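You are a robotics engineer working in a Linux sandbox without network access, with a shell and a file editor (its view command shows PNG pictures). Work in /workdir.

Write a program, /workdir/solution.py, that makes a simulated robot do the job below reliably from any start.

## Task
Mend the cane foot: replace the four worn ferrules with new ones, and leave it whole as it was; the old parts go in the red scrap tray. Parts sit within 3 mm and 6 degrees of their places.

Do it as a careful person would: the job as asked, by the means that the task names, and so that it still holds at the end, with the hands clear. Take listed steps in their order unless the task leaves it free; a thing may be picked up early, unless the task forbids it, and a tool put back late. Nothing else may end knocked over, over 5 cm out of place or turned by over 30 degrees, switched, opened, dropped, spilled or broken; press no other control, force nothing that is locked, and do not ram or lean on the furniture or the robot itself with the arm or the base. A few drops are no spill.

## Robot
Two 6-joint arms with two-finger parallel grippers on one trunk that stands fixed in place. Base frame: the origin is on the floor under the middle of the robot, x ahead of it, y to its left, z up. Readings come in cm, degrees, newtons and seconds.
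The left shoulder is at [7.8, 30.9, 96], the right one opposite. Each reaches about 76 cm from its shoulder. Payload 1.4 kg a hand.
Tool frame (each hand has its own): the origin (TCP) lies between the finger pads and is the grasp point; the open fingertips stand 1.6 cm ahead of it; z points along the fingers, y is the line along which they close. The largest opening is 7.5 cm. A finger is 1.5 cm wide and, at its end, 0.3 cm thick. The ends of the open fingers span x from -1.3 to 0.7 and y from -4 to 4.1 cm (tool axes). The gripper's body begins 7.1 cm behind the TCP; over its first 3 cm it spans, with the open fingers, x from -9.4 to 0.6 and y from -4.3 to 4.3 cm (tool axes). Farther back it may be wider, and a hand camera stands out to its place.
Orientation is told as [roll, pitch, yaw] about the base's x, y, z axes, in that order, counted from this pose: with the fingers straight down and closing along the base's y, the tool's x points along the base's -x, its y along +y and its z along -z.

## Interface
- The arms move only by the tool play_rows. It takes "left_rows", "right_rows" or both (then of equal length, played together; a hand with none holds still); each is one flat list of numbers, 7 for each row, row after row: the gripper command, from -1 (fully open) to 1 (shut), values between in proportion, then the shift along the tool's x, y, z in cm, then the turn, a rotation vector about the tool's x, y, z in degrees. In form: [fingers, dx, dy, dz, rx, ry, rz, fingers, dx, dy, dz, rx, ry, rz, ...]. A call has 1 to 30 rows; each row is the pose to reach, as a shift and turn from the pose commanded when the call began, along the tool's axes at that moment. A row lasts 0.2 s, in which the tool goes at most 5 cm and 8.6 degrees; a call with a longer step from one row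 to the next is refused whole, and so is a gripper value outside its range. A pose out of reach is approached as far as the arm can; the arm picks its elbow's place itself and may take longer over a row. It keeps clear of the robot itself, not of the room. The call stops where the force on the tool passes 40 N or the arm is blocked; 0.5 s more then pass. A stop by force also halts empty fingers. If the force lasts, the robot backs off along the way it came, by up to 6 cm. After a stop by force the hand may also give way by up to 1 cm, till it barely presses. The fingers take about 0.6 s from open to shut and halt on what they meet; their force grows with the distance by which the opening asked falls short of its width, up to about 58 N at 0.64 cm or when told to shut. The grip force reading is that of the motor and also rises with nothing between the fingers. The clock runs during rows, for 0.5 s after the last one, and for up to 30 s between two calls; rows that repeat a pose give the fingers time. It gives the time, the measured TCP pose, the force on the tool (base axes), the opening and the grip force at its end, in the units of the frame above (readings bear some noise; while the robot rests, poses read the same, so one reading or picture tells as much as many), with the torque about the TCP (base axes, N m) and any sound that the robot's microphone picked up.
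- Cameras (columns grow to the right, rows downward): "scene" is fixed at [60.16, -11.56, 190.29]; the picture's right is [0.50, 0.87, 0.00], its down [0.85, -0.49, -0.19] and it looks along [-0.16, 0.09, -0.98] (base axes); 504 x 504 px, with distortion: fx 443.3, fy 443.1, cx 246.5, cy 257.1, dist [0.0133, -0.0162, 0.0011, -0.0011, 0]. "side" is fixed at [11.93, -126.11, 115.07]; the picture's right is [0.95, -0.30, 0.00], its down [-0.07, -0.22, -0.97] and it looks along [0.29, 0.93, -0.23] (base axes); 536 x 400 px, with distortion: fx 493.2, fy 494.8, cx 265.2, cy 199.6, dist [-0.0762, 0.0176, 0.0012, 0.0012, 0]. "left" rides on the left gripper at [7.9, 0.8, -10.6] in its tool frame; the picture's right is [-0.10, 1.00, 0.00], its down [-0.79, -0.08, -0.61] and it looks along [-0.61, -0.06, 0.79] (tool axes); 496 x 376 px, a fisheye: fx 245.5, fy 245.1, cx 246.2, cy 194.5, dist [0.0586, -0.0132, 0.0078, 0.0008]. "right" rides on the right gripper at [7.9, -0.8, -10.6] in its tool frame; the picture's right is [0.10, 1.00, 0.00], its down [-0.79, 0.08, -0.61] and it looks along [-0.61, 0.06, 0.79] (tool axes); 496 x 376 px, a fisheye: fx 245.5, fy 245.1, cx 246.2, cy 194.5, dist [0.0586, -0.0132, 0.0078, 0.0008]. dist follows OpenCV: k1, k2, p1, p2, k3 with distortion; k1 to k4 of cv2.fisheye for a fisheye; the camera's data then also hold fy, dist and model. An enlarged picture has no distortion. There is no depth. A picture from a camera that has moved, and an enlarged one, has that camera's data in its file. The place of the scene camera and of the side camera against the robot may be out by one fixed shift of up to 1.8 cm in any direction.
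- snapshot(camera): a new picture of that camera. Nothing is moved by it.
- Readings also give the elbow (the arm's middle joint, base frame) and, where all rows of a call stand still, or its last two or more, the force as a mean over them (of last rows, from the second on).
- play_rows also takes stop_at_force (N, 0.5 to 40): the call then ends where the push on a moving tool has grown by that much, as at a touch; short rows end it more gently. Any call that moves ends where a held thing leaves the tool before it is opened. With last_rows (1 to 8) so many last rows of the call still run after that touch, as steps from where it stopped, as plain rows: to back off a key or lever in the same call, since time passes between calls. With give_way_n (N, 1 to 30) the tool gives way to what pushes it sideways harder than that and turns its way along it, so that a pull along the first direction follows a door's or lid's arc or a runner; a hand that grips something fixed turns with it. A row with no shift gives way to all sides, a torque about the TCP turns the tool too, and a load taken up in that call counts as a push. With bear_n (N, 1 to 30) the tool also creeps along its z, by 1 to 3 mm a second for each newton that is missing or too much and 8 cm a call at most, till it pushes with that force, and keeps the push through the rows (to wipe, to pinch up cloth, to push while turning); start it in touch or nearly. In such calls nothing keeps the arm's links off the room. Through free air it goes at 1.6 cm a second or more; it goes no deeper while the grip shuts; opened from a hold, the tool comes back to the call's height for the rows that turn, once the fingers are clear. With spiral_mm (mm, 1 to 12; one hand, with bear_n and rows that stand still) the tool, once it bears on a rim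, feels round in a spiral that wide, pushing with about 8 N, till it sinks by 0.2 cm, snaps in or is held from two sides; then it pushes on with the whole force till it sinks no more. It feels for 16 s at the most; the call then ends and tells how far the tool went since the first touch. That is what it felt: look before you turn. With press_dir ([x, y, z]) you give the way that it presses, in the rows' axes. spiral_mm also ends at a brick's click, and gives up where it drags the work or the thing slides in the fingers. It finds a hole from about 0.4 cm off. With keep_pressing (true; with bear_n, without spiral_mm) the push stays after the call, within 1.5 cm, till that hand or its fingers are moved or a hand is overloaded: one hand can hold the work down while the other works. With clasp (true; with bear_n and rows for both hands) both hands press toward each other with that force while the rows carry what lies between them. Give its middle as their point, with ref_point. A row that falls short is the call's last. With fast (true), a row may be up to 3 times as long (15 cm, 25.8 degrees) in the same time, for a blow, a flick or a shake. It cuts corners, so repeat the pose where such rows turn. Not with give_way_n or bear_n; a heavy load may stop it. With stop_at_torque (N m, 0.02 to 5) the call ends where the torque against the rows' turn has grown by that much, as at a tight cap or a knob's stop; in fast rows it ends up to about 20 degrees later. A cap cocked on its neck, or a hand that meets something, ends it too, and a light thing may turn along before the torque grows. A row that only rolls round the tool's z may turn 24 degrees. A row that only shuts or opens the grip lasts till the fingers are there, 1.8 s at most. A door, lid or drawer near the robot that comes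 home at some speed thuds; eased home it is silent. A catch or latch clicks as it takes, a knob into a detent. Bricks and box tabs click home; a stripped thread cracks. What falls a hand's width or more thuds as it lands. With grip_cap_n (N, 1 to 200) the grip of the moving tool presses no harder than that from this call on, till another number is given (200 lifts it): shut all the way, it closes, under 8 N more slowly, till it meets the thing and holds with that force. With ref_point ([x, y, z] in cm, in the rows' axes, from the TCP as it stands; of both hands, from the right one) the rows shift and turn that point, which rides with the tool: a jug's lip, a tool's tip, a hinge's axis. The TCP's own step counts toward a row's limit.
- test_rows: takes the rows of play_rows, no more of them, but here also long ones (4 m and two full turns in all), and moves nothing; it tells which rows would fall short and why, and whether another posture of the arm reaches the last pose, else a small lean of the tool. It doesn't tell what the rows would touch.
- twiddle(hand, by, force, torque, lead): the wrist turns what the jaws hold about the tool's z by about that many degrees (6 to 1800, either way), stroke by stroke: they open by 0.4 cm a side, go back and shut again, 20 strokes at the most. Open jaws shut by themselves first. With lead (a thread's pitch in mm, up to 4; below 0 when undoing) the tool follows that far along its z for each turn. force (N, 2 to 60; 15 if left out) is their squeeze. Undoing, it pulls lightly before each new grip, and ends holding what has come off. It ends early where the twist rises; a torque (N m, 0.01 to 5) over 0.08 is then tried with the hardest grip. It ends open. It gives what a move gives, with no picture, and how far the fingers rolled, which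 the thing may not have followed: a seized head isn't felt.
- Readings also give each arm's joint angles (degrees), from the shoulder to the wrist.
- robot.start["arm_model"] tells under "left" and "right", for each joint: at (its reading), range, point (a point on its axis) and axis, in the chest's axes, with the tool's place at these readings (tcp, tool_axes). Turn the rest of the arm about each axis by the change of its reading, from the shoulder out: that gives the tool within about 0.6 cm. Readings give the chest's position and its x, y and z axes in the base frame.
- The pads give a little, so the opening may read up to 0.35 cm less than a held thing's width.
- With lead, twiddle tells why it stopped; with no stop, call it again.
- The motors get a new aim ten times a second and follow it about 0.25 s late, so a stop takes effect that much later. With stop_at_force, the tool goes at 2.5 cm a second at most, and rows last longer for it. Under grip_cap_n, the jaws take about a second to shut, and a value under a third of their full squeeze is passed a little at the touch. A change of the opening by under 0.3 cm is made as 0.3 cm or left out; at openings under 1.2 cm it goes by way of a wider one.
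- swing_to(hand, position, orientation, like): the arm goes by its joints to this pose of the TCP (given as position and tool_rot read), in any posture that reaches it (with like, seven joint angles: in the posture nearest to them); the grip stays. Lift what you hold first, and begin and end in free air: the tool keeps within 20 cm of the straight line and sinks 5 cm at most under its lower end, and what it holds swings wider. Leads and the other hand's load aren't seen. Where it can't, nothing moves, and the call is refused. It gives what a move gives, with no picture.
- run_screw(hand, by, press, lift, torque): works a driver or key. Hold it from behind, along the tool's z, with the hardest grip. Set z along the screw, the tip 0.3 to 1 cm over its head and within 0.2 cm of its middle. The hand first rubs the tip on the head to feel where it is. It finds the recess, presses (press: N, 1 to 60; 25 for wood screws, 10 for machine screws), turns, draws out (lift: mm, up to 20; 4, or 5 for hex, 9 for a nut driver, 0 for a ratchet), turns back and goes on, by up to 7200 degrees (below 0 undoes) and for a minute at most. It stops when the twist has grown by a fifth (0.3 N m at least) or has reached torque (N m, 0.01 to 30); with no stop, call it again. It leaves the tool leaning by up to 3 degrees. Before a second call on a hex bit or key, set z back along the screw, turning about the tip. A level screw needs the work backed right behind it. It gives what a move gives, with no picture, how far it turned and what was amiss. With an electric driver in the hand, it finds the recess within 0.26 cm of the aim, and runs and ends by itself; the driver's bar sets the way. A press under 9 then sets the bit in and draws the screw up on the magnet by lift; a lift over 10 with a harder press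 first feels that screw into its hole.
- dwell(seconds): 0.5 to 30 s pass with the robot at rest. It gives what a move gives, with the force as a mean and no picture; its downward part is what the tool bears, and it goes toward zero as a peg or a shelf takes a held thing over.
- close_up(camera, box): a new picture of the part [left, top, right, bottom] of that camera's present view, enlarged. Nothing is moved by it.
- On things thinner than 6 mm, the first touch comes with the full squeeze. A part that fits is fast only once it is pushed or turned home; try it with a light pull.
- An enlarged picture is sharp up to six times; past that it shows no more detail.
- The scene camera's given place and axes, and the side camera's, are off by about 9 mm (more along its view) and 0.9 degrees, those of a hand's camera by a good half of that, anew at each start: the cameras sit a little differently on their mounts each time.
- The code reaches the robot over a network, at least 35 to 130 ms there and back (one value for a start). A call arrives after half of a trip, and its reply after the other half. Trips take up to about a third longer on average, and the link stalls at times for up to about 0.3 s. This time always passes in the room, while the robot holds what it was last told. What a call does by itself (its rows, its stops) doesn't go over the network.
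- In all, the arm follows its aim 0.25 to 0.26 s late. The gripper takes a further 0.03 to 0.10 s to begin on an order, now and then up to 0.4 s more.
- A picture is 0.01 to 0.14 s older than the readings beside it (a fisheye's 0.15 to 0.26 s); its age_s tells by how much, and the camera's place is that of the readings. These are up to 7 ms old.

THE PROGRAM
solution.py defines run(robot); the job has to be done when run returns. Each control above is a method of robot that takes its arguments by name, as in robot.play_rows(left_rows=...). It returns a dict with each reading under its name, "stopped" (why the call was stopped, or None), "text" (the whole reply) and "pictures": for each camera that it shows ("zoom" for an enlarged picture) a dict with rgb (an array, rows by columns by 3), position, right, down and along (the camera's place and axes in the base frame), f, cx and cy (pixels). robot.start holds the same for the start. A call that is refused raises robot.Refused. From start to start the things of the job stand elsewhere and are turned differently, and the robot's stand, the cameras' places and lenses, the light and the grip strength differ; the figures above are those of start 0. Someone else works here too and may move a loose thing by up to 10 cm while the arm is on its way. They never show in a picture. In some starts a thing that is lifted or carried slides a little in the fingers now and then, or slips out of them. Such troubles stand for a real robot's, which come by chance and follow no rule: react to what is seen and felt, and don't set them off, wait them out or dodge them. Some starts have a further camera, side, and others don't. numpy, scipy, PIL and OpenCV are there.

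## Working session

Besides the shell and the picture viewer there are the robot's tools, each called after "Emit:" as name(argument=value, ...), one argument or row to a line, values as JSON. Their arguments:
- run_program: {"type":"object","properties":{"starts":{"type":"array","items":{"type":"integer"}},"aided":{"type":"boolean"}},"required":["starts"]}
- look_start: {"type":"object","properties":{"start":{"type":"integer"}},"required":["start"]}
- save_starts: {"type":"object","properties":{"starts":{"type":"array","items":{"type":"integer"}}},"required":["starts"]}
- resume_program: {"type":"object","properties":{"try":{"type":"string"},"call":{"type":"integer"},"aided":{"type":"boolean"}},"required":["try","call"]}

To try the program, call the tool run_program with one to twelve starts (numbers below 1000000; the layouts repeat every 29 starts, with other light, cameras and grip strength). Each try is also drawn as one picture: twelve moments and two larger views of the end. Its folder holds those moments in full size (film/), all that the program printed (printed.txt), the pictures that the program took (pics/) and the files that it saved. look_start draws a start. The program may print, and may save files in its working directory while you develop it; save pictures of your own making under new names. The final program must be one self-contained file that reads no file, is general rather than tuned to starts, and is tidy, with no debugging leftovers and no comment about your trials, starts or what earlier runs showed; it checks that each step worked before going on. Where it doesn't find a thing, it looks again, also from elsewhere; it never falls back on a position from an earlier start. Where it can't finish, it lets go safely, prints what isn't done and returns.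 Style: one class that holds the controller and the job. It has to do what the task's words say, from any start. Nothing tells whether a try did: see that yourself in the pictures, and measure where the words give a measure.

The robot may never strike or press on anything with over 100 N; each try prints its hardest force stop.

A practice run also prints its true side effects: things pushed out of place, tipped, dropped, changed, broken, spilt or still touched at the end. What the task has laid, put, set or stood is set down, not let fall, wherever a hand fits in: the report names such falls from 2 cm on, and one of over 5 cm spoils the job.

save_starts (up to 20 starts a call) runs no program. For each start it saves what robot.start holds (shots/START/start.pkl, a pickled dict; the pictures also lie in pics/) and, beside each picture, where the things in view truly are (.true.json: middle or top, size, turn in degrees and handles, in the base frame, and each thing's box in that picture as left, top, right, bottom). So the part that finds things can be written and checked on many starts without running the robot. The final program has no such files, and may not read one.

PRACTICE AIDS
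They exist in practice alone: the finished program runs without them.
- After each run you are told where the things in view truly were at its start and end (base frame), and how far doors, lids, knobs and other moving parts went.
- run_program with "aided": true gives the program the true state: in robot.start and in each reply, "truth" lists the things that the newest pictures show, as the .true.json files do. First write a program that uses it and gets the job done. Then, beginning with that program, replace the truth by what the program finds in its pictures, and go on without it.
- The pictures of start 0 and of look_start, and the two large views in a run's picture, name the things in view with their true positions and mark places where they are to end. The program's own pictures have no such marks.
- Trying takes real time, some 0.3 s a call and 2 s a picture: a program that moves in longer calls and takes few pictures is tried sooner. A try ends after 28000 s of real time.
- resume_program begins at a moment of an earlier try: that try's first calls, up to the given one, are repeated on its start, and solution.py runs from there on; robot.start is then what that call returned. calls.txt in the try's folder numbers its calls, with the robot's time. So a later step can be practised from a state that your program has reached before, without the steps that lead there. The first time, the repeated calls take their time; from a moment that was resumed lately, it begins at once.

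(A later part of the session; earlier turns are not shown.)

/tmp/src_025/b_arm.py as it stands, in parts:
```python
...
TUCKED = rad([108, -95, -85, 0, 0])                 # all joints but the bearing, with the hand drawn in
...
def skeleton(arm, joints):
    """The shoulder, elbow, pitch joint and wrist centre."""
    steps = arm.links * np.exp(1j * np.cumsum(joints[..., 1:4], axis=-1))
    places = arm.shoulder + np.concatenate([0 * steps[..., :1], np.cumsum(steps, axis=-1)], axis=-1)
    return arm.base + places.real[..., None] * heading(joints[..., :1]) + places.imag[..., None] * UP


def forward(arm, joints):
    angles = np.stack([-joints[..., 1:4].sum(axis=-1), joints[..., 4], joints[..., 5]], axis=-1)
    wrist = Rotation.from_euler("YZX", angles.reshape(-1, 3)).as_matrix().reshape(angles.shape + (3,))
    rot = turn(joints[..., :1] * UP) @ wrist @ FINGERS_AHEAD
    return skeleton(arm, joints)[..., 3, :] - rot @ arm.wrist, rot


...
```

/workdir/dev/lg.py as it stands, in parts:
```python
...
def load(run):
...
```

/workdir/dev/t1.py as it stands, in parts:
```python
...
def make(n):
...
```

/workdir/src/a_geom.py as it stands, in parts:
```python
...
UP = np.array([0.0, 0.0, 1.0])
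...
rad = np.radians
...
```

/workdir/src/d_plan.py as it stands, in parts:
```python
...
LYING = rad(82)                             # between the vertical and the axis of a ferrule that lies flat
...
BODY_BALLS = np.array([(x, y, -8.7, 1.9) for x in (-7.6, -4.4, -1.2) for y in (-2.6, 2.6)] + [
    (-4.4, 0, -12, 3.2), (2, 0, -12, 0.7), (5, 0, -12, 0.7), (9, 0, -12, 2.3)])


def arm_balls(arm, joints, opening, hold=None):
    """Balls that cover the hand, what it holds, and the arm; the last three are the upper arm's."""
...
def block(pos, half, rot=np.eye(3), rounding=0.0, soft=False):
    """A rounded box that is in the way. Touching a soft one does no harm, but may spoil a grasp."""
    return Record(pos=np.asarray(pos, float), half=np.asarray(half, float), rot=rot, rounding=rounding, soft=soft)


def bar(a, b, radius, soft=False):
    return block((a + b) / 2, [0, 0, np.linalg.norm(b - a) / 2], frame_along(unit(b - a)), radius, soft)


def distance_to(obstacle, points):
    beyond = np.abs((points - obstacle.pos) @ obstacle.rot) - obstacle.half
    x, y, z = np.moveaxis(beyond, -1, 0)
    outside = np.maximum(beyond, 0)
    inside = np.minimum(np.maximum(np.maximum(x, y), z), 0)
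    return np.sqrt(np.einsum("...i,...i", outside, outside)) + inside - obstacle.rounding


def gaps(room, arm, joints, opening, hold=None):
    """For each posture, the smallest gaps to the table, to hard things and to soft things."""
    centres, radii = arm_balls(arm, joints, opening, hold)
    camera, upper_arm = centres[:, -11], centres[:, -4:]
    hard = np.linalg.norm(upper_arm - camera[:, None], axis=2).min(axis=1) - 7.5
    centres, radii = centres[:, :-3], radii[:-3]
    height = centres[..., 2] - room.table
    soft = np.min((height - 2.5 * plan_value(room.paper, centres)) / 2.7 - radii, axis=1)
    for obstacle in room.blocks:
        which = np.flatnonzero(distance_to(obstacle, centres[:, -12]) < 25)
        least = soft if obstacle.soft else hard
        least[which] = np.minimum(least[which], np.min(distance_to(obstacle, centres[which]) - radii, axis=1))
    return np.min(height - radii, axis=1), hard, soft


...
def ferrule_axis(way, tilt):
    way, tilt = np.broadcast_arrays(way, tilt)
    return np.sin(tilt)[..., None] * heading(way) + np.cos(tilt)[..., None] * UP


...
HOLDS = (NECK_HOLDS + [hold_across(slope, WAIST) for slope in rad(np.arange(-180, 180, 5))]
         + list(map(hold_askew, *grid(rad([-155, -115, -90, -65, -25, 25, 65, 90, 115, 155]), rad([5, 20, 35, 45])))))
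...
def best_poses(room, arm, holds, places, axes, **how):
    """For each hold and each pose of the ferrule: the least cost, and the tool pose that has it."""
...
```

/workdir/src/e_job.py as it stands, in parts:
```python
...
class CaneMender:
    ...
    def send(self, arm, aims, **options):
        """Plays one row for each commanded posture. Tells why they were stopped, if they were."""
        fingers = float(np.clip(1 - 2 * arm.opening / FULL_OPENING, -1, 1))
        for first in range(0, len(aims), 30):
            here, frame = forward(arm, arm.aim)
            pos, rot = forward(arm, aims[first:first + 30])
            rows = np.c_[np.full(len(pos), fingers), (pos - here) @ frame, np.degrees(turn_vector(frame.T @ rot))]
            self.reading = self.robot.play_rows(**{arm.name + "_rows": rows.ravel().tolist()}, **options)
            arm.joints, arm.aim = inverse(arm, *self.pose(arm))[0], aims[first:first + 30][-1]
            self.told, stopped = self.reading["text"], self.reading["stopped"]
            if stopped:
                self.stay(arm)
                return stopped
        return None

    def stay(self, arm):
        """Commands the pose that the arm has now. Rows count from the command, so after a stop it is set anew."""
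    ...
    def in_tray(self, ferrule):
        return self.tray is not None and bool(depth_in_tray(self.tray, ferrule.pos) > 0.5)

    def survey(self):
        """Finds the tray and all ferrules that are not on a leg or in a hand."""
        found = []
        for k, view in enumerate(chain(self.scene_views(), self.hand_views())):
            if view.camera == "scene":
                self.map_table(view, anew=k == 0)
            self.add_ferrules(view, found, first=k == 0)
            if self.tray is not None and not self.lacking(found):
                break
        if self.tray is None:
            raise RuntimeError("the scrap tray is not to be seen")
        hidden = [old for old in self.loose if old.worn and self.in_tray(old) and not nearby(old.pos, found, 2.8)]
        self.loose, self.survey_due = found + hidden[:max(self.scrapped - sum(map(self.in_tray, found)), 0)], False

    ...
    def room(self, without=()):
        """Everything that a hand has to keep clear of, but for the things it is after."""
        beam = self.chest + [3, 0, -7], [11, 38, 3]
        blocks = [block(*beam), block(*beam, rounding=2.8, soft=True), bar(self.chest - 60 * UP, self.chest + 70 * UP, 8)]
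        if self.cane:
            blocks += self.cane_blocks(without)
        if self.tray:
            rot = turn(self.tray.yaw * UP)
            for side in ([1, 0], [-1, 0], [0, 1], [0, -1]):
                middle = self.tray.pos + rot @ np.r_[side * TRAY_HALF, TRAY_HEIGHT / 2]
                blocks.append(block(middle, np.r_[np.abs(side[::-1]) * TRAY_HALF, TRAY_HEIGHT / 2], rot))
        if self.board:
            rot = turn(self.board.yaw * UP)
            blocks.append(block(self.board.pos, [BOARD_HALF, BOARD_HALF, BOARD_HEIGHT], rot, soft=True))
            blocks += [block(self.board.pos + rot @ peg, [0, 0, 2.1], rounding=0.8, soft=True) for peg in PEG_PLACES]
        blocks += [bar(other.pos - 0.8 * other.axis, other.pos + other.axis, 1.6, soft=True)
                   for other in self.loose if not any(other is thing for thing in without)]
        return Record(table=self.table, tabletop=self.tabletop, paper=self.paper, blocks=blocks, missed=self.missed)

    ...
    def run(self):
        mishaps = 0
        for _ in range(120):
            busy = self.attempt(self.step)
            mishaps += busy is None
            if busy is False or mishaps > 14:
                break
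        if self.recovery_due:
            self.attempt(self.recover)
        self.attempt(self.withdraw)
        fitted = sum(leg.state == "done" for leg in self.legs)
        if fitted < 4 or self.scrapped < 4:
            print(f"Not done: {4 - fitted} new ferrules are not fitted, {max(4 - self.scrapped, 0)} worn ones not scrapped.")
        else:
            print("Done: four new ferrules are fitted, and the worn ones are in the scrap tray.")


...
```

```bash
cd /workdir && cat >> /tmp/rays2.py <<'EOF'
EOF
python - <<'EOF'
import sys,re,pickle;sys.path.insert(0,'dev')
from t1 import *
from scipy.optimize import least_squares
j=make(33);arm=j.arms[0]
B,F=pickle.load(open('/tmp/BF.pkl','rb'))
def gap(p,J):
    pos,rot=forward(arm,J);S=p[4:].reshape(-1,4)
    c=pos[:,None]+np.einsum('nij,kj->nki',rot,S[:,:3])
    lo=np.array([-20,-50,p[2]]);hi=np.array([p[0],p[1],p[3]])
    return distance_to(block((lo+hi)/2,(hi-lo)/2),c)-S[:,3]
p0=np.r_[14,38,86,92,-4.2,0,-6,9,8,.8,-12.5,3.6,-4.4,0,-16,5]
for w in (3,.3,.02):
    r=least_squares(lambda p:np.r_[gap(p,B).min(1)+.4,.5*np.minimum(gap(p,F).min(1),0),w*(p[:4]-p0[:4]),.05*(p-p0)],p0,loss='cauchy')
    G=gap(r.x,B);g=G.min(1)
    print(round(r.cost,1),r.x[:4],r.x[4:].reshape(-1,4),np.percentile(g,[0,5,50,90,95,100]),np.percentile(gap(r.x,F).min(1),[0,1]),np.bincount(G.argmin(1)))
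for k in np.argsort(-g)[:14]: print(g[k].round(1),np.degrees(B[k]).round(),forward(arm,B[k])[0],skeleton(arm,B[k])[3],arm_balls(arm,B[k],5.)[0][-11])
EOF
```

```text
80.0 [14.08 41.29 81.72 85.81] [[ -3.98   0.07  -4.54   8.99]
 [  8.1    0.89 -13.24   3.65]
 [ -2.8   -0.4  -11.95   5.59]] [-2.9  -1.73 -0.31  0.96  2.3   7.66] [-2.08 -0.61] [161 111   5]
74.0 [14.35 41.5  81.67 86.07] [[ -3.97   0.05  -4.69   8.71]
 [  8.05   0.87 -13.28   3.39]
 [ -3.18  -0.44 -14.6    3.79]] [-2.9  -1.72 -0.29  0.92  2.32  7.71] [-2.08 -0.62] [164 111   2]
84.9 [23.84 51.08 73.18 95.18] [[ -3.21   0.5   -4.25  -1.99]
 [  8.14   1.01 -13.02  -6.21]
 [-12.59  -2.96 -16.09   0.25]] [-3.06 -1.65 -0.23  1.31  2.51  6.41] [-2.2  -0.56] [147 112  18]
6.4 [  -9.  124. -135.  -45.   14.  -12.] [27.99 29.84 91.22] [ 21.94  27.52 107.15] [13.86 27.21 95.51]
6.1 [  20.  160. -141.  -70.  -38.   47.] [20.69 27.05 94.11] [ 11.28  31.92 107.65] [ 8.78 36.16 94.36]
5.8 [  15.  139. -141.  -41.   16.   -2.] [25.64 39.9  93.58] [ 18.23  33.31 107.63] [12.6  32.57 94.65]
5.6 [ -53.  140. -137.  -65.   42.  -48.] [21.73 23.58 93.6 ] [ 12.26  21.8  107.85] [ 6.9  21.56 94.73]
5.0 [ -78.  121. -124.  -95.   25. -108.] [11.72 19.47 92.92] [  8.67  17.73 109.76] [-0.09 13.09 99.63]
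4.2 [-113.  135. -139.  -87.   55.  -95.] [12.84 17.8  92.42] [  2.68  22.37 105.52] [-1.23 22.99 91.91]
4.1 [  88.  133. -133.  -65.  -14.   23.] [ 8.93 45.74 92.06] [  6.43  42.36 108.74] [ 2.08 33.9  98.23]
3.8 [  57.  119. -134.  -93.  -51.  105.] [18.94 31.11 91.91] [ 12.11  39.31 105.39] [ 7.93 41.29 91.99]
3.8 [ -32.  141. -143.  -46.   26.  -29.] [25.16 24.29 91.73] [ 15.73  23.83 106.11] [10.29 22.76 93.06]
3.6 [  31.  137. -133.  -72.   -8.   25.] [17.32 36.38 91.63] [ 15.16  35.49 108.67] [ 4.52 34.98 99.32]
3.4 [  19.  118. -142.  -38.    3.   -6.] [24.73 36.99 85.86] [ 21.11  35.33 102.59] [12.49 31.06 92.18]
3.1 [  51.  138. -137.  -81.  -35.   67.] [17.27 34.1  91.  ] [ 11.58  36.93 106.98] [ 3.87 39.28 95.31]
3.1 [  -9.  103. -139.  -42.   -2.   -8.] [22.58 26.32 82.4 ] [23.7  27.35 99.53] [11.44 27.13 92.41]
2.6 [ -97.  123. -136.  -84.   48. -103.] [14.26 18.72 90.61] [  4.67  18.87 104.88] [-0.68 18.19 91.77]
```

```bash
cd /workdir && python - <<'EOF'
def sub(path, old, new, count=1):
    s = open(path).read()
    assert s.count(old) == count, (path, old, s.count(old))
    open(path, 'w').write(s.replace(old, new))
p='src/d_plan.py'
sub(p, '''    (-4.4, 0, -12, 3.2), (2, 0, -12, 0.7), (5, 0, -12, 0.7), (9, 0, -12, 2.3)])
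''', '''    (-4.4, 0, -12, 3.2), (2, 0, -12, 0.7), (5, 0, -12, 0.7), (-4, 0, -4.6, 0.0), (9, 0, -12, 2.3)])
PALM, CAMERA = -12, -11                     # the last two of these, counted from the end of all the arm's balls
''')
sub(p, '''    camera, upper_arm = centres[:, -11], centres[:, -4:]
    hard = np.linalg.norm(upper_arm - camera[:, None], axis=2).min(axis=1) - 7.5
''', '''    palm, camera, upper_arm = centres[:, PALM], centres[:, CAMERA], centres[:, -4:]
    hard = np.linalg.norm(upper_arm - camera[:, None], axis=2).min(axis=1) - 7.5
    hard = np.minimum(hard, distance_to(room.plate, palm) - 9.3)        # as far as the robot keeps it from itself
''')
sub(p, '''distance_to(obstacle, centres[:, -12]) < 25)''', '''distance_to(obstacle, palm) < 30)''')
p='src/e_job.py'
sub(p, '''        beam = self.chest + [3, 0, -7], [11, 38, 3]
        blocks = [block(*beam), block(*beam, rounding=2.8, soft=True), bar(self.chest - 60 * UP, self.chest + 70 * UP, 8)]
''', '''        plate = block(self.chest + [3, 0, -12], [11.3, 41.5, 2.2])        # on which the arms stand
        blocks = [plate, bar(self.chest - 60 * UP, self.chest + 70 * UP, 8)]
        blocks += [bar(arm.base + plate.pos[2] * UP, arm.base + self.chest[2] * UP, 6) for arm in self.arms]
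''')
sub(p, '''paper=self.paper, blocks=blocks, missed=self.missed)''', '''paper=self.paper, plate=plate, blocks=blocks,
                      missed=self.missed)''')
sub(p, '''            if stopped:
                self.stay(arm)
                return stopped
''', '''            if "out of reach" in self.told:
                stopped = stopped or "unable to reach a pose"
            if stopped:
                self.stay(arm)
                return stopped
''')
EOF
python - <<'EOF'
import sys,re,pickle;sys.path.insert(0,'/workdir/dev')
import os;os.chdir('/workdir')
from t1 import *
j=make(33);arm=j.arms[0]
B,F=pickle.load(open('/tmp/BF.pkl','rb'))
room=j.room();room.blocks=room.blocks[:4]
print(np.percentile(gaps(room,arm,B,5.)[1],[0,25,50,90,95,99,100]),np.percentile(gaps(room,arm,F,5.)[1],[0,5,25,50]))
for arm in j.arms:
    print([gaps(room,arm,np.r_[np.sign(arm.base[1])*rad(b),TUCKED][None],7.5)[1][0].round(1) for b in (45,30,15,0,-20,-40)])
for n in (4,15):
    j=make(n)
    for f in j.loose:
      for way in range(0,360,60):
        f.axis=ferrule_axis(rad(way),LYING);room=j.room([f]);r=[]
        for arm in j.arms:
            c=best_poses(room,arm,HOLDS,f.pos[None],f.axis[None])[0][:,0]+[h.cost for h in HOLDS];r.append(round(float(c.min()),1))
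        print(f.pos if way==0 else '',r,end=' ')
      print()
EOF
```

```text
[-10.56  -1.51  -0.81   0.51   0.96   1.44   1.65] [-10.63  -0.84   2.45   6.26]
[np.float64(4.7), np.float64(4.7), np.float64(4.7), np.float64(4.7), np.float64(4.7), np.float64(4.7)]
[np.float64(4.7), np.float64(4.7), np.float64(4.7), np.float64(4.7), np.float64(4.7), np.float64(4.7)]
[ 8.9 57.  76. ] [1.0, inf]  [0.9, inf]  [0.0, inf]  [1.0, inf]  [0.9, inf]  [1.2, inf] 
[22.  45.8 75.4] [0.1, inf]  [1.1, inf]  [1.7, inf]  [1.3, inf]  [0.6, inf]  [0.7, inf] 
[23.6 62.5 75.4] [0.1, inf]  [0.0, inf]  [0.1, inf]  [0.1, inf]  [0.0, inf]  [0.1, inf] 
[28.9 29.8 75.4] [0.0, 2.8]  [0.1, 1.9]  [0.2, 5.7]  [0.1, 2.8]  [0.2, 0.8]  [0.1, 4.9] 
[13.  64.7 75.4] [0.2, inf]  [0.0, inf]  [0.1, inf]  [0.2, inf]  [0.0, inf]  [0.1, inf] 
[26.6 25.9 75.4] [0.1, 2.1]  [0.2, 0.8]  [0.2, 2.3]  [0.2, 2.1]  [0.3, 0.8]  [0.1, 2.3] 
[29.6 39.7 75.4] [0.0, inf]  [0.0, inf]  [0.2, inf]  [0.1, inf]  [0.1, inf]  [0.2, inf] 
[36.7 22.4 75.4] [0.1, 4.0]  [0.2, 0.9]  [0.1, 2.3]  [0.0, 4.2]  [0.2, 2.1]  [0.5, 2.3] 
```

```bash
cd /workdir && sed -n '/^put_on #79/,/^lay_down/p' runs/026_start47/trace.txt | cut -c1-130 | tail -22; echo; sed -n '/^put_on #181/,/^lay_down/p' runs/026_start54/trace.txt | cut -c1-130 | grep -v " rod "
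```

```text
      fit#84 rod 0.84 at [ 42.81 -31.45  84.3 ] d [0.12 0.19 0.09] axis [0.07 0.04 1.  ]
    85 t154 r at [ 42.33 -31.95  88.48] t 47 az 30 miss [-0.06 -0.17 -0.17] F [1.1, -1.0, 3.1] w 3.04
      fit#86 ferrule 0.85 at [ 42.88 -31.53  86.95] d [-0.02 -0.01  0.01] axis [0.07 0.04 1.  ]
      fit#86 rod 0.86 at [ 42.87 -31.46  84.2 ] d [ 0.06 -0.01 -0.11] axis [0.07 0.04 1.  ]
    87 t157 r at [ 42.39 -31.88  88.39] t 47 az 30 miss [-0.06 -0.09 -0.02] F [0.5, 0.5, 3.0] w 3.04
      fit#88 ferrule 0.86 at [ 42.93 -31.44  86.86] d [-0. -0.  0.] axis [0.07 0.04 1.  ]
      fit#88 rod 0.86 at [ 42.88 -31.41  84.24] d [0.01 0.05 0.04] axis [0.07 0.04 1.  ]
    89 t159 r at [ 42.42 -31.78  88.31] t 47 az 30 miss [-0.04 -0.04 -0.14] F [0.4, 0.2, 2.6] w 3.04
      fit#90 ferrule 0.85 at [ 42.98 -31.35  86.77] d [ 0. -0.  0.] axis [0.07 0.04 1.  ]
      fit#90 rod 0.88 at [ 42.92 -31.43  84.25] d [ 0.04 -0.02  0.01] axis [0.08 0.04 1.  ]
    91 t161 r at [ 42.41 -31.79  87.62] t 47 az 30 miss [-0.01 -0.01  0.14] F [-0.4, 0.1, 4.9] w 3.04 touch
    92 t166 r at [ 43.41 -31.78  87.23] t 50 az 31 miss [1.07 0.05 1.25] F [-5.2, 0.8, 3.3] w 3.04 touch
      fit#93 ferrule 0.24 at [ 44.15 -30.86  85.92] d [0.11 0.5  0.15] axis [0.02 0.01 1.  ]
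      fit#93 ferrule 0.26 at [ 44.26 -30.8   85.7 ] d [0.22 0.55 1.13] axis [0.18 0.1  0.98]
      fit#93 ferrule 0.30 at [ 44.15 -30.97  85.99] d [-0.27  0.17  0.09] axis [-0.45 -0.26  0.85]
      fit#93 ferrule 0.24 at [ 43.76 -31.22  85.87] d [0.1  0.37 0.08] axis [0.3  0.19 0.94]
      fit#93 ferrule 0.30 at [ 44.3  -30.85  85.83] d [-0.43  0.11 -0.34] axis [-0.54 -0.3   0.79]
      fit#93 ferrule 0.34 at [ 43.95 -31.13  86.15] d [0.65 0.67 0.17] axis [0.68 0.4  0.62]
Trouble: the ferrule in the hand is not to be seen
recover #93 t166
    96 t170 r at [ 43.64 -31.88  91.81] t 51 az 31 miss [ 0.17 -0.09  0.51] F [0.7, 0.5, -3.7] w 3.04 touch
lay_down #96 t170 [ 42.43 -31.58  84.19]

put_on #181 t358 [ 54.79 -26.57  84.28]
    183 t368 r at [ 53.89 -26.95  91.86] t 45 az 23 miss [-0.06 -0.04 -0.1 ] F [0.5, 1.0, 1.7] w 3.03
      fit#184 ferrule 0.81 at [ 54.8  -26.45  90.47] d [ 0.26  0.24 -0.04] axis [ 0.01 -0.02  1.  ]
    185 t371 r at [ 54.35 -27.22  89.08] t 44 az 22 miss [ 0.05 -0.31  0.07] F [0.4, -0.5, 3.3] w 3.03
      fit#186 ferrule 0.79 at [ 55.43 -26.68  87.55] d [ 0.21  0.1  -0.12] axis [0.05 0.01 1.  ]
    187 t374 r at [ 53.96 -27.13  89.1 ] t 45 az 23 miss [ 0.05 -0.17 -0.01] F [1.1, 0.7, 3.6] w 3.03
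      fit#188 ferrule 0.77 at [ 55.09 -26.62  87.58] d [-0. -0.  0.] axis [0.02 0.03 1.  ]
    189 t375 r at [ 54.   -27.22  88.37] t 45 az 22 miss [ 0.04 -0.09  0.16] F [0.7, -0.2, 3.8] w 3.03 touch
    190 t380 r at [ 54.98 -26.92  88.23] t 48 az 23 miss [1.11 0.24 1.52] F [-6.8, -0.2, 2.2] w 3.03 touch
      fit#191 ferrule 0.49 at [ 55.7  -26.47  86.7 ] d [-0.52 -0.06 -0.06] axis [0.15 0.02 0.99]
      fit#191 ferrule 0.29 at [ 56.02 -26.25  86.57] d [-0.2   0.15  1.01] axis [0.15 0.08 0.99]
      fit#191 ferrule 0.41 at [ 55.46 -26.58  86.94] d [-1.08 -0.34 -0.11] axis [-0.22 -0.11  0.97]
      fit#191 ferrule 0.61 at [ 55.75 -26.47  86.94] d [-0.07  0.11  0.32] axis [0.29 0.08 0.95]
      fit#191 ferrule 0.23 at [ 56.99 -26.08  87.49] d [0.24 0.04 0.06] axis [-0.63 -0.24  0.74]
      fit#191 ferrule 0.52 at [ 55.75 -26.49  87.02] d [0.36 0.28 0.4 ] axis [0.42 0.15 0.9 ]
    192 t383 r at [ 55.02 -26.97  90.08] t 48 az 23 miss [ 0.04 -0.05 -0.15] F [0.0, -0.4, -4.1] w 3.03 touch
      fit#193 ferrule 0.81 at [ 55.77 -26.51  88.8 ] d [0.02 0.   0.  ] axis [0.27 0.07 0.96]
    194 t386 r at [ 53.88 -26.65  90.26] t 62 az 21 miss [-0.02  0.11 -0.19] F [0.5, 0.3, 3.3] w 3.03
      fit#195 ferrule 0.86 at [ 54.95 -26.15  89.27] d [ 0.01  0.   -0.01] axis [0.03 0.03 1.  ]
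    196 t388 r at [ 53.96 -27.1   88.5 ] t 62 az 21 miss [-0.01  0.07 -0.12] F [1.5, 0.5, 4.0] w 3.03
      fit#197 ferrule 0.84 at [ 55.06 -26.61  87.52] d [-0.01 -0.   -0.  ] axis [0.02 0.03 1.  ]
    198 t390 r at [ 54.11 -27.12  87.91] t 63 az 21 miss [ 0.15 -0.02  0.21] F [-0.1, 0.3, 3.9] w 3.03 touch
    199 t395 r at [ 54.62 -27.03  87.7 ] t 65 az 21 miss [0.76 0.1  1.5 ] F [-6.7, -0.8, 4.7] w 3.03 touch
      fit#200 ferrule 0.80 at [ 55.55 -26.5   86.88] d [-0.2   0.02  0.11] axis [0.09 0.03 1.  ]
    201 t397 r at [ 54.63 -27.1   89.77] t 65 az 21 miss [ 0.01 -0.07  0.07] F [-0.4, -0.8, -4.7] w 3.03 touch
      fit#202 ferrule 0.84 at [ 55.6  -26.57  88.92] d [0.03 0.02 0.  ] axis [0.11 0.04 0.99]
    203 t400 r at [ 53.68 -27.01  88.86] t 69 az 20 miss [-0.21  0.01 -0.2 ] F [-0.3, 0.6, 2.1] w 3.03
      fit#204 ferrule 0.86 at [ 54.72 -26.49  88.16] d [-0.02 -0.01  0.  ] axis [0.03 0.03 1.  ]
    205 t402 r at [ 54.2  -27.1   88.28] t 70 az 20 miss [ 0.   -0.03 -0.04] F [0.4, 1.0, 3.5] w 3.03
      fit#206 ferrule 0.85 at [ 55.23 -26.55  87.61] d [0. 0. 0.] axis [0.02 0.03 1.  ]
    207 t405 r at [ 53.94 -27.23  88.29] t 70 az 20 miss [ 0.03 -0.04 -0.11] F [0.7, 0.7, 2.8] w 3.03
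      fit#208 ferrule 0.87 at [ 54.97 -26.65  87.55] d [ 0. -0. -0.] axis [0.01 0.03 1.  ]
    209 t407 r at [ 54.   -27.22  87.65] t 70 az 20 miss [0.06 0.01 0.24] F [1.9, 0.5, 3.5] w 3.03 touch
    210 t411 r at [ 54.46 -27.16  87.51] t 72 az 20 miss [0.62 0.1  1.6 ] F [-6.1, 0.7, 5.0] w 3.03 touch
      fit#211 ferrule 0.71 at [ 55.14 -26.72  87.03] d [-0.39 -0.12  0.18] axis [-0.06  0.01  1.  ]
      fit#211 ferrule 0.70 at [ 55.07 -26.75  86.97] d [-0.47 -0.15  1.32] axis [-0.12 -0.02  0.99]
      fit#211 ferrule 0.70 at [ 55.05 -26.75  86.96] d [-0.66 -0.27 -0.08] axis [-0.17 -0.04  0.99]
      fit#211 ferrule 0.71 at [ 55.37 -26.63  87.27] d [0.08 0.08 0.53] axis [0.25 0.14 0.96]
      fit#211 ferrule 0.56 at [ 55.76 -26.45  87.31] d [-0.06 -0.06  0.02] axis [-0.72 -0.28  0.64]
      fit#211 ferrule 0.69 at [ 55.38 -26.62  87.3 ] d [0.36 0.18 0.58] axis [0.28 0.16 0.95]
    212 t414 r at [ 54.51 -27.23  89.77] t 72 az 19 miss [ 0.05 -0.07  0.26] F [0.4, -0.3, -4.5] w 3.03 touch
      fit#213 ferrule 0.76 at [ 55.4  -26.71  89.24] d [ 0.2   0.09 -0.06] axis [0.05 0.06 1.  ]
Trouble: a ferrule has shifted in the fingers
recover #213 t414
    216 t418 r at [ 54.57 -27.29  94.32] t 72 az 19 miss [ 0.07 -0.01  0.58] F [-0.4, 0.6, -4.0] w 3.03 touch
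lay_down #216 t418 [ 54.79 -26.57  84.28]
```

```bash
cd /workdir && cat > dev/t10.py <<'EOF'
import re,glob,sys,numpy as np
np.set_printoptions(suppress=True,precision=2,linewidth=200,sign=' ')
def vec(s): return np.array(s.split(),float)
rows=[]
for f in sorted(sum((glob.glob(f'runs/{r}_*/trace.txt') for r in sys.argv[1:]),[])):
    L=open(f).read().split('\n');ev=[]
    for l in L:
        m=re.match(r'\s+fit#(\d+) (\w+) ([\d.-]+) at \[(.*?)\] d .*axis \[(.*?)\]',l)
        if m: ev.append((m[2],int(m[1]),float(m[3]),vec(m[4]),vec(m[5])));continue
        m=re.match(r'\s+(\d+) t\d+ (\w) at \[(.*?)\] t (-?\d+) az (-?\d+) miss \[(.*?)\] F .* w ([\d.]+)( touch)?',l)
        if m: ev.append(('touch' if m[8] else 'move',int(m[1]),vec(m[3]),int(m[4]),int(m[5]),vec(m[6]),float(m[7])));continue
        if re.match(r'\w',l): ev.append((l.split()[0],))
    first=False
    for i,e in enumerate(ev):
        if e[0]=='put_on': first=True
        if e[0]=='rod' and [x[0] for x in ev[i+1:i+4]]==['touch','touch','ferrule'] and ev[i-1][0]=='ferrule':
            held=max((x for x in ev[i-7:i] if x[0]=='ferrule' and x[1]==e[1]),key=lambda x:x[2]);mv=[x for x in ev[:i] if x[0] in('move','touch')][-1]
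            a=np.radians(mv[4]);R=np.array([[np.cos(a),np.sin(a),0],[-np.sin(a),np.cos(a),0],[0,0,1]])
            off=R@(held[3]-2*held[4]-e[3]);d1=R@(ev[i+1][2]-mv[2]);d2=R@(ev[i+2][2]-mv[2])
            nxt=[x[0] for x in ev[i+3:] if x[0] in('rod','press_home','Trouble:')][0]
            npass=0
            for x in ev[i+2:]:
                if x[0] in('rod','press_home','Trouble:'): break
                npass+=x[0]=='touch'
            rows.append((first,nxt=='press_home',npass,*off,*d1[:2],d2[2]+off[2],mv[3],mv[6],*(R@(held[4]-e[4]))[:2],np.hypot(mv[2][0]-7.8,abs(mv[2][1])-30.9)));first=False
A=np.array(rows,float);print(len(A),'first',A[:,0].sum(),'ok first',A[A[:,0]>0,1].mean(),'ok later',A[A[:,0]==0,1].mean(),'passes',np.bincount(A[A[:,1]>0,2].astype(int)))
names='offA offS gap dA dS depth tilt width axA axS reach'.split()
for k,n in enumerate(names):
    x=A[:,3+k];q=np.quantile(x,[0,.25,.5,.75,1]);b=np.clip(np.searchsorted(q,x)-1,0,3)
    print(n,q,'ok',np.array([A[b==i,1].mean() for i in range(4)]),'one pass',np.array([((A[b==i,1]>0)&(A[b==i,2]==1)).mean() for i in range(4)]))
for n,x in (('A',A[:,3]+A[:,6]),('S',A[:,4]+A[:,7])):
    q=np.quantile(x,np.linspace(0,1,7));b=np.clip(np.searchsorted(q,x)-1,0,5)
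    print('at touch',n,q,np.array([A[b==i,1].mean() for i in range(6)]),np.array([((A[b==i,1]>0)&(A[b==i,2]==1)).mean() for i in range(6)]))
EOF
python dev/t10.py 020 025 026
```

```text
149 first 134.0 ok first 0.8656716417910447 ok later 0.8 passes [   0  113   14    1]
offA [-0.17 -0.07  0.01  0.07  0.21] ok [ 0.87  0.92  0.84  0.81] one pass [ 0.79  0.86  0.68  0.7 ]
offS [-0.21 -0.04  0.    0.07  0.19] ok [ 0.82  0.89  0.81  0.92] one pass [ 0.66  0.76  0.7   0.92]
gap [ 0.18  0.46  0.57  0.68  1.04] ok [ 0.89  0.87  0.78  0.89] one pass [ 0.82  0.68  0.7   0.83]
dA [-0.1   0.    0.04  0.1   0.31] ok [ 0.87  0.97  0.84  0.76] one pass [ 0.74  0.84  0.81  0.65]
dS [-0.14 -0.05 -0.03 -0.01  0.09] ok [ 0.79  0.95  0.86  0.84] one pass [ 0.66  0.86  0.73  0.78]
depth [-2.   -1.66 -1.51 -1.02 -0.08] ok [ 1.    1.    1.    0.43] one pass [ 1.    1.    1.    0.03]
tilt [ 41.  48.  51.  55.  72.] ok [ 0.84  0.95  0.82  0.83] one pass [ 0.77  0.87  0.64  0.74]
width [ 2.73  2.96  3.07  3.1   3.13] ok [ 0.83  0.73  0.94  0.91] one pass [ 0.62  0.67  0.88  0.91]
axA [-0.09 -0.01  0.    0.01  0.1 ] ok [ 0.87  0.9   0.91  0.76] one pass [ 0.74  0.82  0.8   0.68]
axS [-0.03 -0.01 -0.    0.    0.04] ok [ 0.77  0.83  0.95  0.89] one pass [ 0.67  0.78  0.81  0.78]
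reach [ 29.89  36.51  42.37  46.94  57.02] ok [ 0.84  0.89  0.76  0.95] one pass [ 0.71  0.76  0.7   0.86]
at touch A [-0.21 -0.04  0.01  0.05  0.09  0.14  0.36] [ 0.84  0.92  0.88  0.96  0.84  0.72] [ 0.76  0.84  0.8   0.83  0.72  0.6 ]
at touch S [-0.29 -0.1  -0.05 -0.02  0.01  0.05  0.13] [ 0.76  0.84  0.92  0.83  0.84  0.96] [ 0.52  0.72  0.88  0.71  0.8   0.92]
```

```bash
cd /workdir && grep -n "scrapped" src/e_job.py && grep -n "out of reach\|plate" src/*.py
```

```text
114:        self.scrapped = 0
387:        self.loose, self.survey_due = found + hidden[:max(self.scrapped - sum(map(self.in_tray, found)), 0)], False
394:        worn += max(self.scrapped - sum(thing.worn and self.in_tray(thing) for thing in loose), 0)
538:        self.scrapped += 1
892:        if fitted < 4 or self.scrapped < 4:
893:            print(f"Not done: {4 - fitted} new ferrules are not fitted, {max(4 - self.scrapped, 0)} worn ones not scrapped.")
src/b_arm.py:54:    """The joints for tool poses, and how far they are from the nearest limit (below zero: out of reach)."""
src/d_plan.py:64:    hard = np.minimum(hard, distance_to(room.plate, palm) - 9.3)        # as far as the robot keeps it from itself
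src/e_job.py:145:            if "out of reach" in self.told:
src/e_job.py:443:        plate = block(self.chest + [3, 0, -12], [11.3, 41.5, 2.2])        # on which the arms stand
src/e_job.py:444:        blocks = [plate, bar(self.chest - 60 * UP, self.chest + 70 * UP, 8)]
src/e_job.py:445:        blocks += [bar(arm.base + plate.pos[2] * UP, arm.base + self.chest[2] * UP, 6) for arm in self.arms]
src/e_job.py:459:        return Record(table=self.table, tabletop=self.tabletop, paper=self.paper, plate=plate, blocks=blocks,
src/e_job.py:471:            raise RuntimeError("a leg is out of reach")
```

```bash
cd /workdir && python - <<'EOF'
def sub(path, old, new, count=1):
    s = open(path).read()
    assert s.count(old) == count, (path, old, s.count(old))
    open(path, 'w').write(s.replace(old, new))
p='src/e_job.py'
sub(p, "        self.scrapped = 0\n", "")
sub(p, "        self.scrapped += 1\n", "")
sub(p, """        self.loose, self.survey_due = found + hidden[:max(self.scrapped - sum(map(self.in_tray, found)), 0)], False
""", """        self.loose = found + hidden[:max(self.scrapped(self.loose) - self.scrapped(found), 0)]
        self.survey_due = False
""")
sub(p, "max(self.scrapped - sum(thing.worn and self.in_tray(thing) for thing in loose), 0)", "max(self.scrapped(self.loose) - self.scrapped(loose), 0)")
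sub(p, '''    def survey(self):''', '''    def scrapped(self, loose):
        return sum(ferrule.worn and self.in_tray(ferrule) for ferrule in loose)

    def survey(self):''')
sub(p, '''        fitted = sum(leg.state == "done" for leg in self.legs)
        if fitted < 4 or self.scrapped < 4:
            print(f"Not done: {4 - fitted} new ferrules are not fitted, {max(4 - self.scrapped, 0)} worn ones not scrapped.")
''', '''        fitted, scrapped = sum(leg.state == "done" for leg in self.legs), min(self.scrapped(self.loose), 4)
        if fitted < 4 or scrapped < 4:
            print(f"Not done: {4 - fitted} new ferrules are not fitted, {4 - scrapped} worn ones are not in the tray.")
''')
EOF
grep -n "scrapped" dev/mock.py dev/dbg.py; python dev/build.py dbg && (python dev/mock.py 4 28 & python dev/mock.py 15 0; wait); for n in 4 15; do grep -E "^(pull_off|scrap|fetch|lay_down|put_on|press_home|survey|Trouble|Done|Not done|END)" /tmp/mock_$n.txt | cut -d' ' -f1 | tr '\n' ' '; echo; done
```

```text
4 fitted 4 scrap 4 t 312 wall 68 relays 2 gap (0.0, 'cane', 259) ['rim 0.23', 'rim 0.21', 'rim 0.21', 'rim 0.45', 'rim 0.71', 'rim 0.60', 'rim 0.43'] [] Done: four new ferrules are fitted, and the worn ones are in the scrap tray.
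28 fitted 4 scrap 4 t 357 wall 69 relays 3 gap (0.08, 'cane', 200) ['rim 0.30', 'rim 0.29', 'rim 0.29', 'rim 0.58', 'rim 0.62', 'rim 0.61', 'rim 0.27'] [] Done: four new ferrules are fitted, and the worn ones are in the scrap tray.
15 fitted 4 scrap 4 t 409 wall 141 relays 3 gap (0.09, 'cane', 279) [] ['no free way for the right arm', 'no free way for the right arm'] Done: four new ferrules are fitted, and the worn ones are in the scrap tray.
0 fitted 4 scrap 4 t 384 wall 49 relays 4 gap (-0.23, 'table', 329) ['fall -1.0', 'fall -0.8', 'fall -0.9'] [] Done: four new ferrules are fitted, and the worn ones are in the scrap tray.
pull_off scrap pull_off scrap pull_off scrap pull_off scrap survey fetch lay_down fetch put_on press_home fetch lay_down fetch put_on press_home fetch put_on press_home fetch put_on press_home survey Done: END 
pull_off scrap pull_off scrap survey pull_off scrap lay_down pull_off scrap lay_down survey fetch Trouble: survey fetch scrap survey fetch Trouble: survey fetch scrap survey fetch put_on press_home fetch put_on press_home fetch lay_down fetch put_on press_home fetch put_on press_home survey Done: END 
```

```bash
cd /workdir && grep -B8 -A8 "no free way" /tmp/mock_15.txt | grep -v "loose#\|tray#" | cut -c1-170 | head -50
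```

```text
    91 t103 l at [ 22.62  16.1  102.59] t 18 az -40 miss [0.01 0.02 0.03] F [0.0, 0.0, 0.0] w 4.2
   loose [([29.7, 39.6, 75.8], 'new'), ([26.7, 25.8, 75.8], 'new'), ([36.9, 22.3, 75.9], 'new'), ([37.9, 15.7, 76.4], 'worn'), ([33.0, 26.5, 76.4], 'worn'), ([64.7, -0.0,
fetch #93 t103 [37.89 15.69 76.38]
plan_pick #93 t103 [37.89 15.69 76.38]
   -> right hold [0.6  0.   1.37] [-0.77 -0.   -0.64] cpu 1.8
Trouble: no free way for the right arm
recover #93 t103
survey #93 t103
    94 t107 l at [ 21.37  45.3  102.52] t 18 az 45 miss [ 0.03 -0.02 -0.04] F [0.0, 0.0, 0.0] w 4.2
--
    144 t145 l at [ 22.57  16.05 102.61] t 18 az -40 miss [-0.04 -0.03  0.05] F [0.0, 0.0, 0.0] w 4.2
   loose [([26.7, 25.8, 75.8], 'new'), ([29.7, 39.6, 75.8], 'new'), ([36.9, 22.3, 75.9], 'new'), ([37.9, 15.7, 76.4], 'worn'), ([67.2, -8.5, 76.4], 'worn'), ([64.7, -0.0,
fetch #146 t145 [37.89 15.69 76.38]
plan_pick #146 t145 [37.89 15.69 76.38]
   -> right hold [0.6  0.   1.37] [-0.77 -0.   -0.64] cpu 2.2
Trouble: no free way for the right arm
recover #146 t145
survey #146 t145
    147 t149 l at [ 21.3   45.36 102.53] t 18 az 45 miss [-0.04  0.04 -0.03] F [0.0, 0.0, 0.0] w 4.2
```

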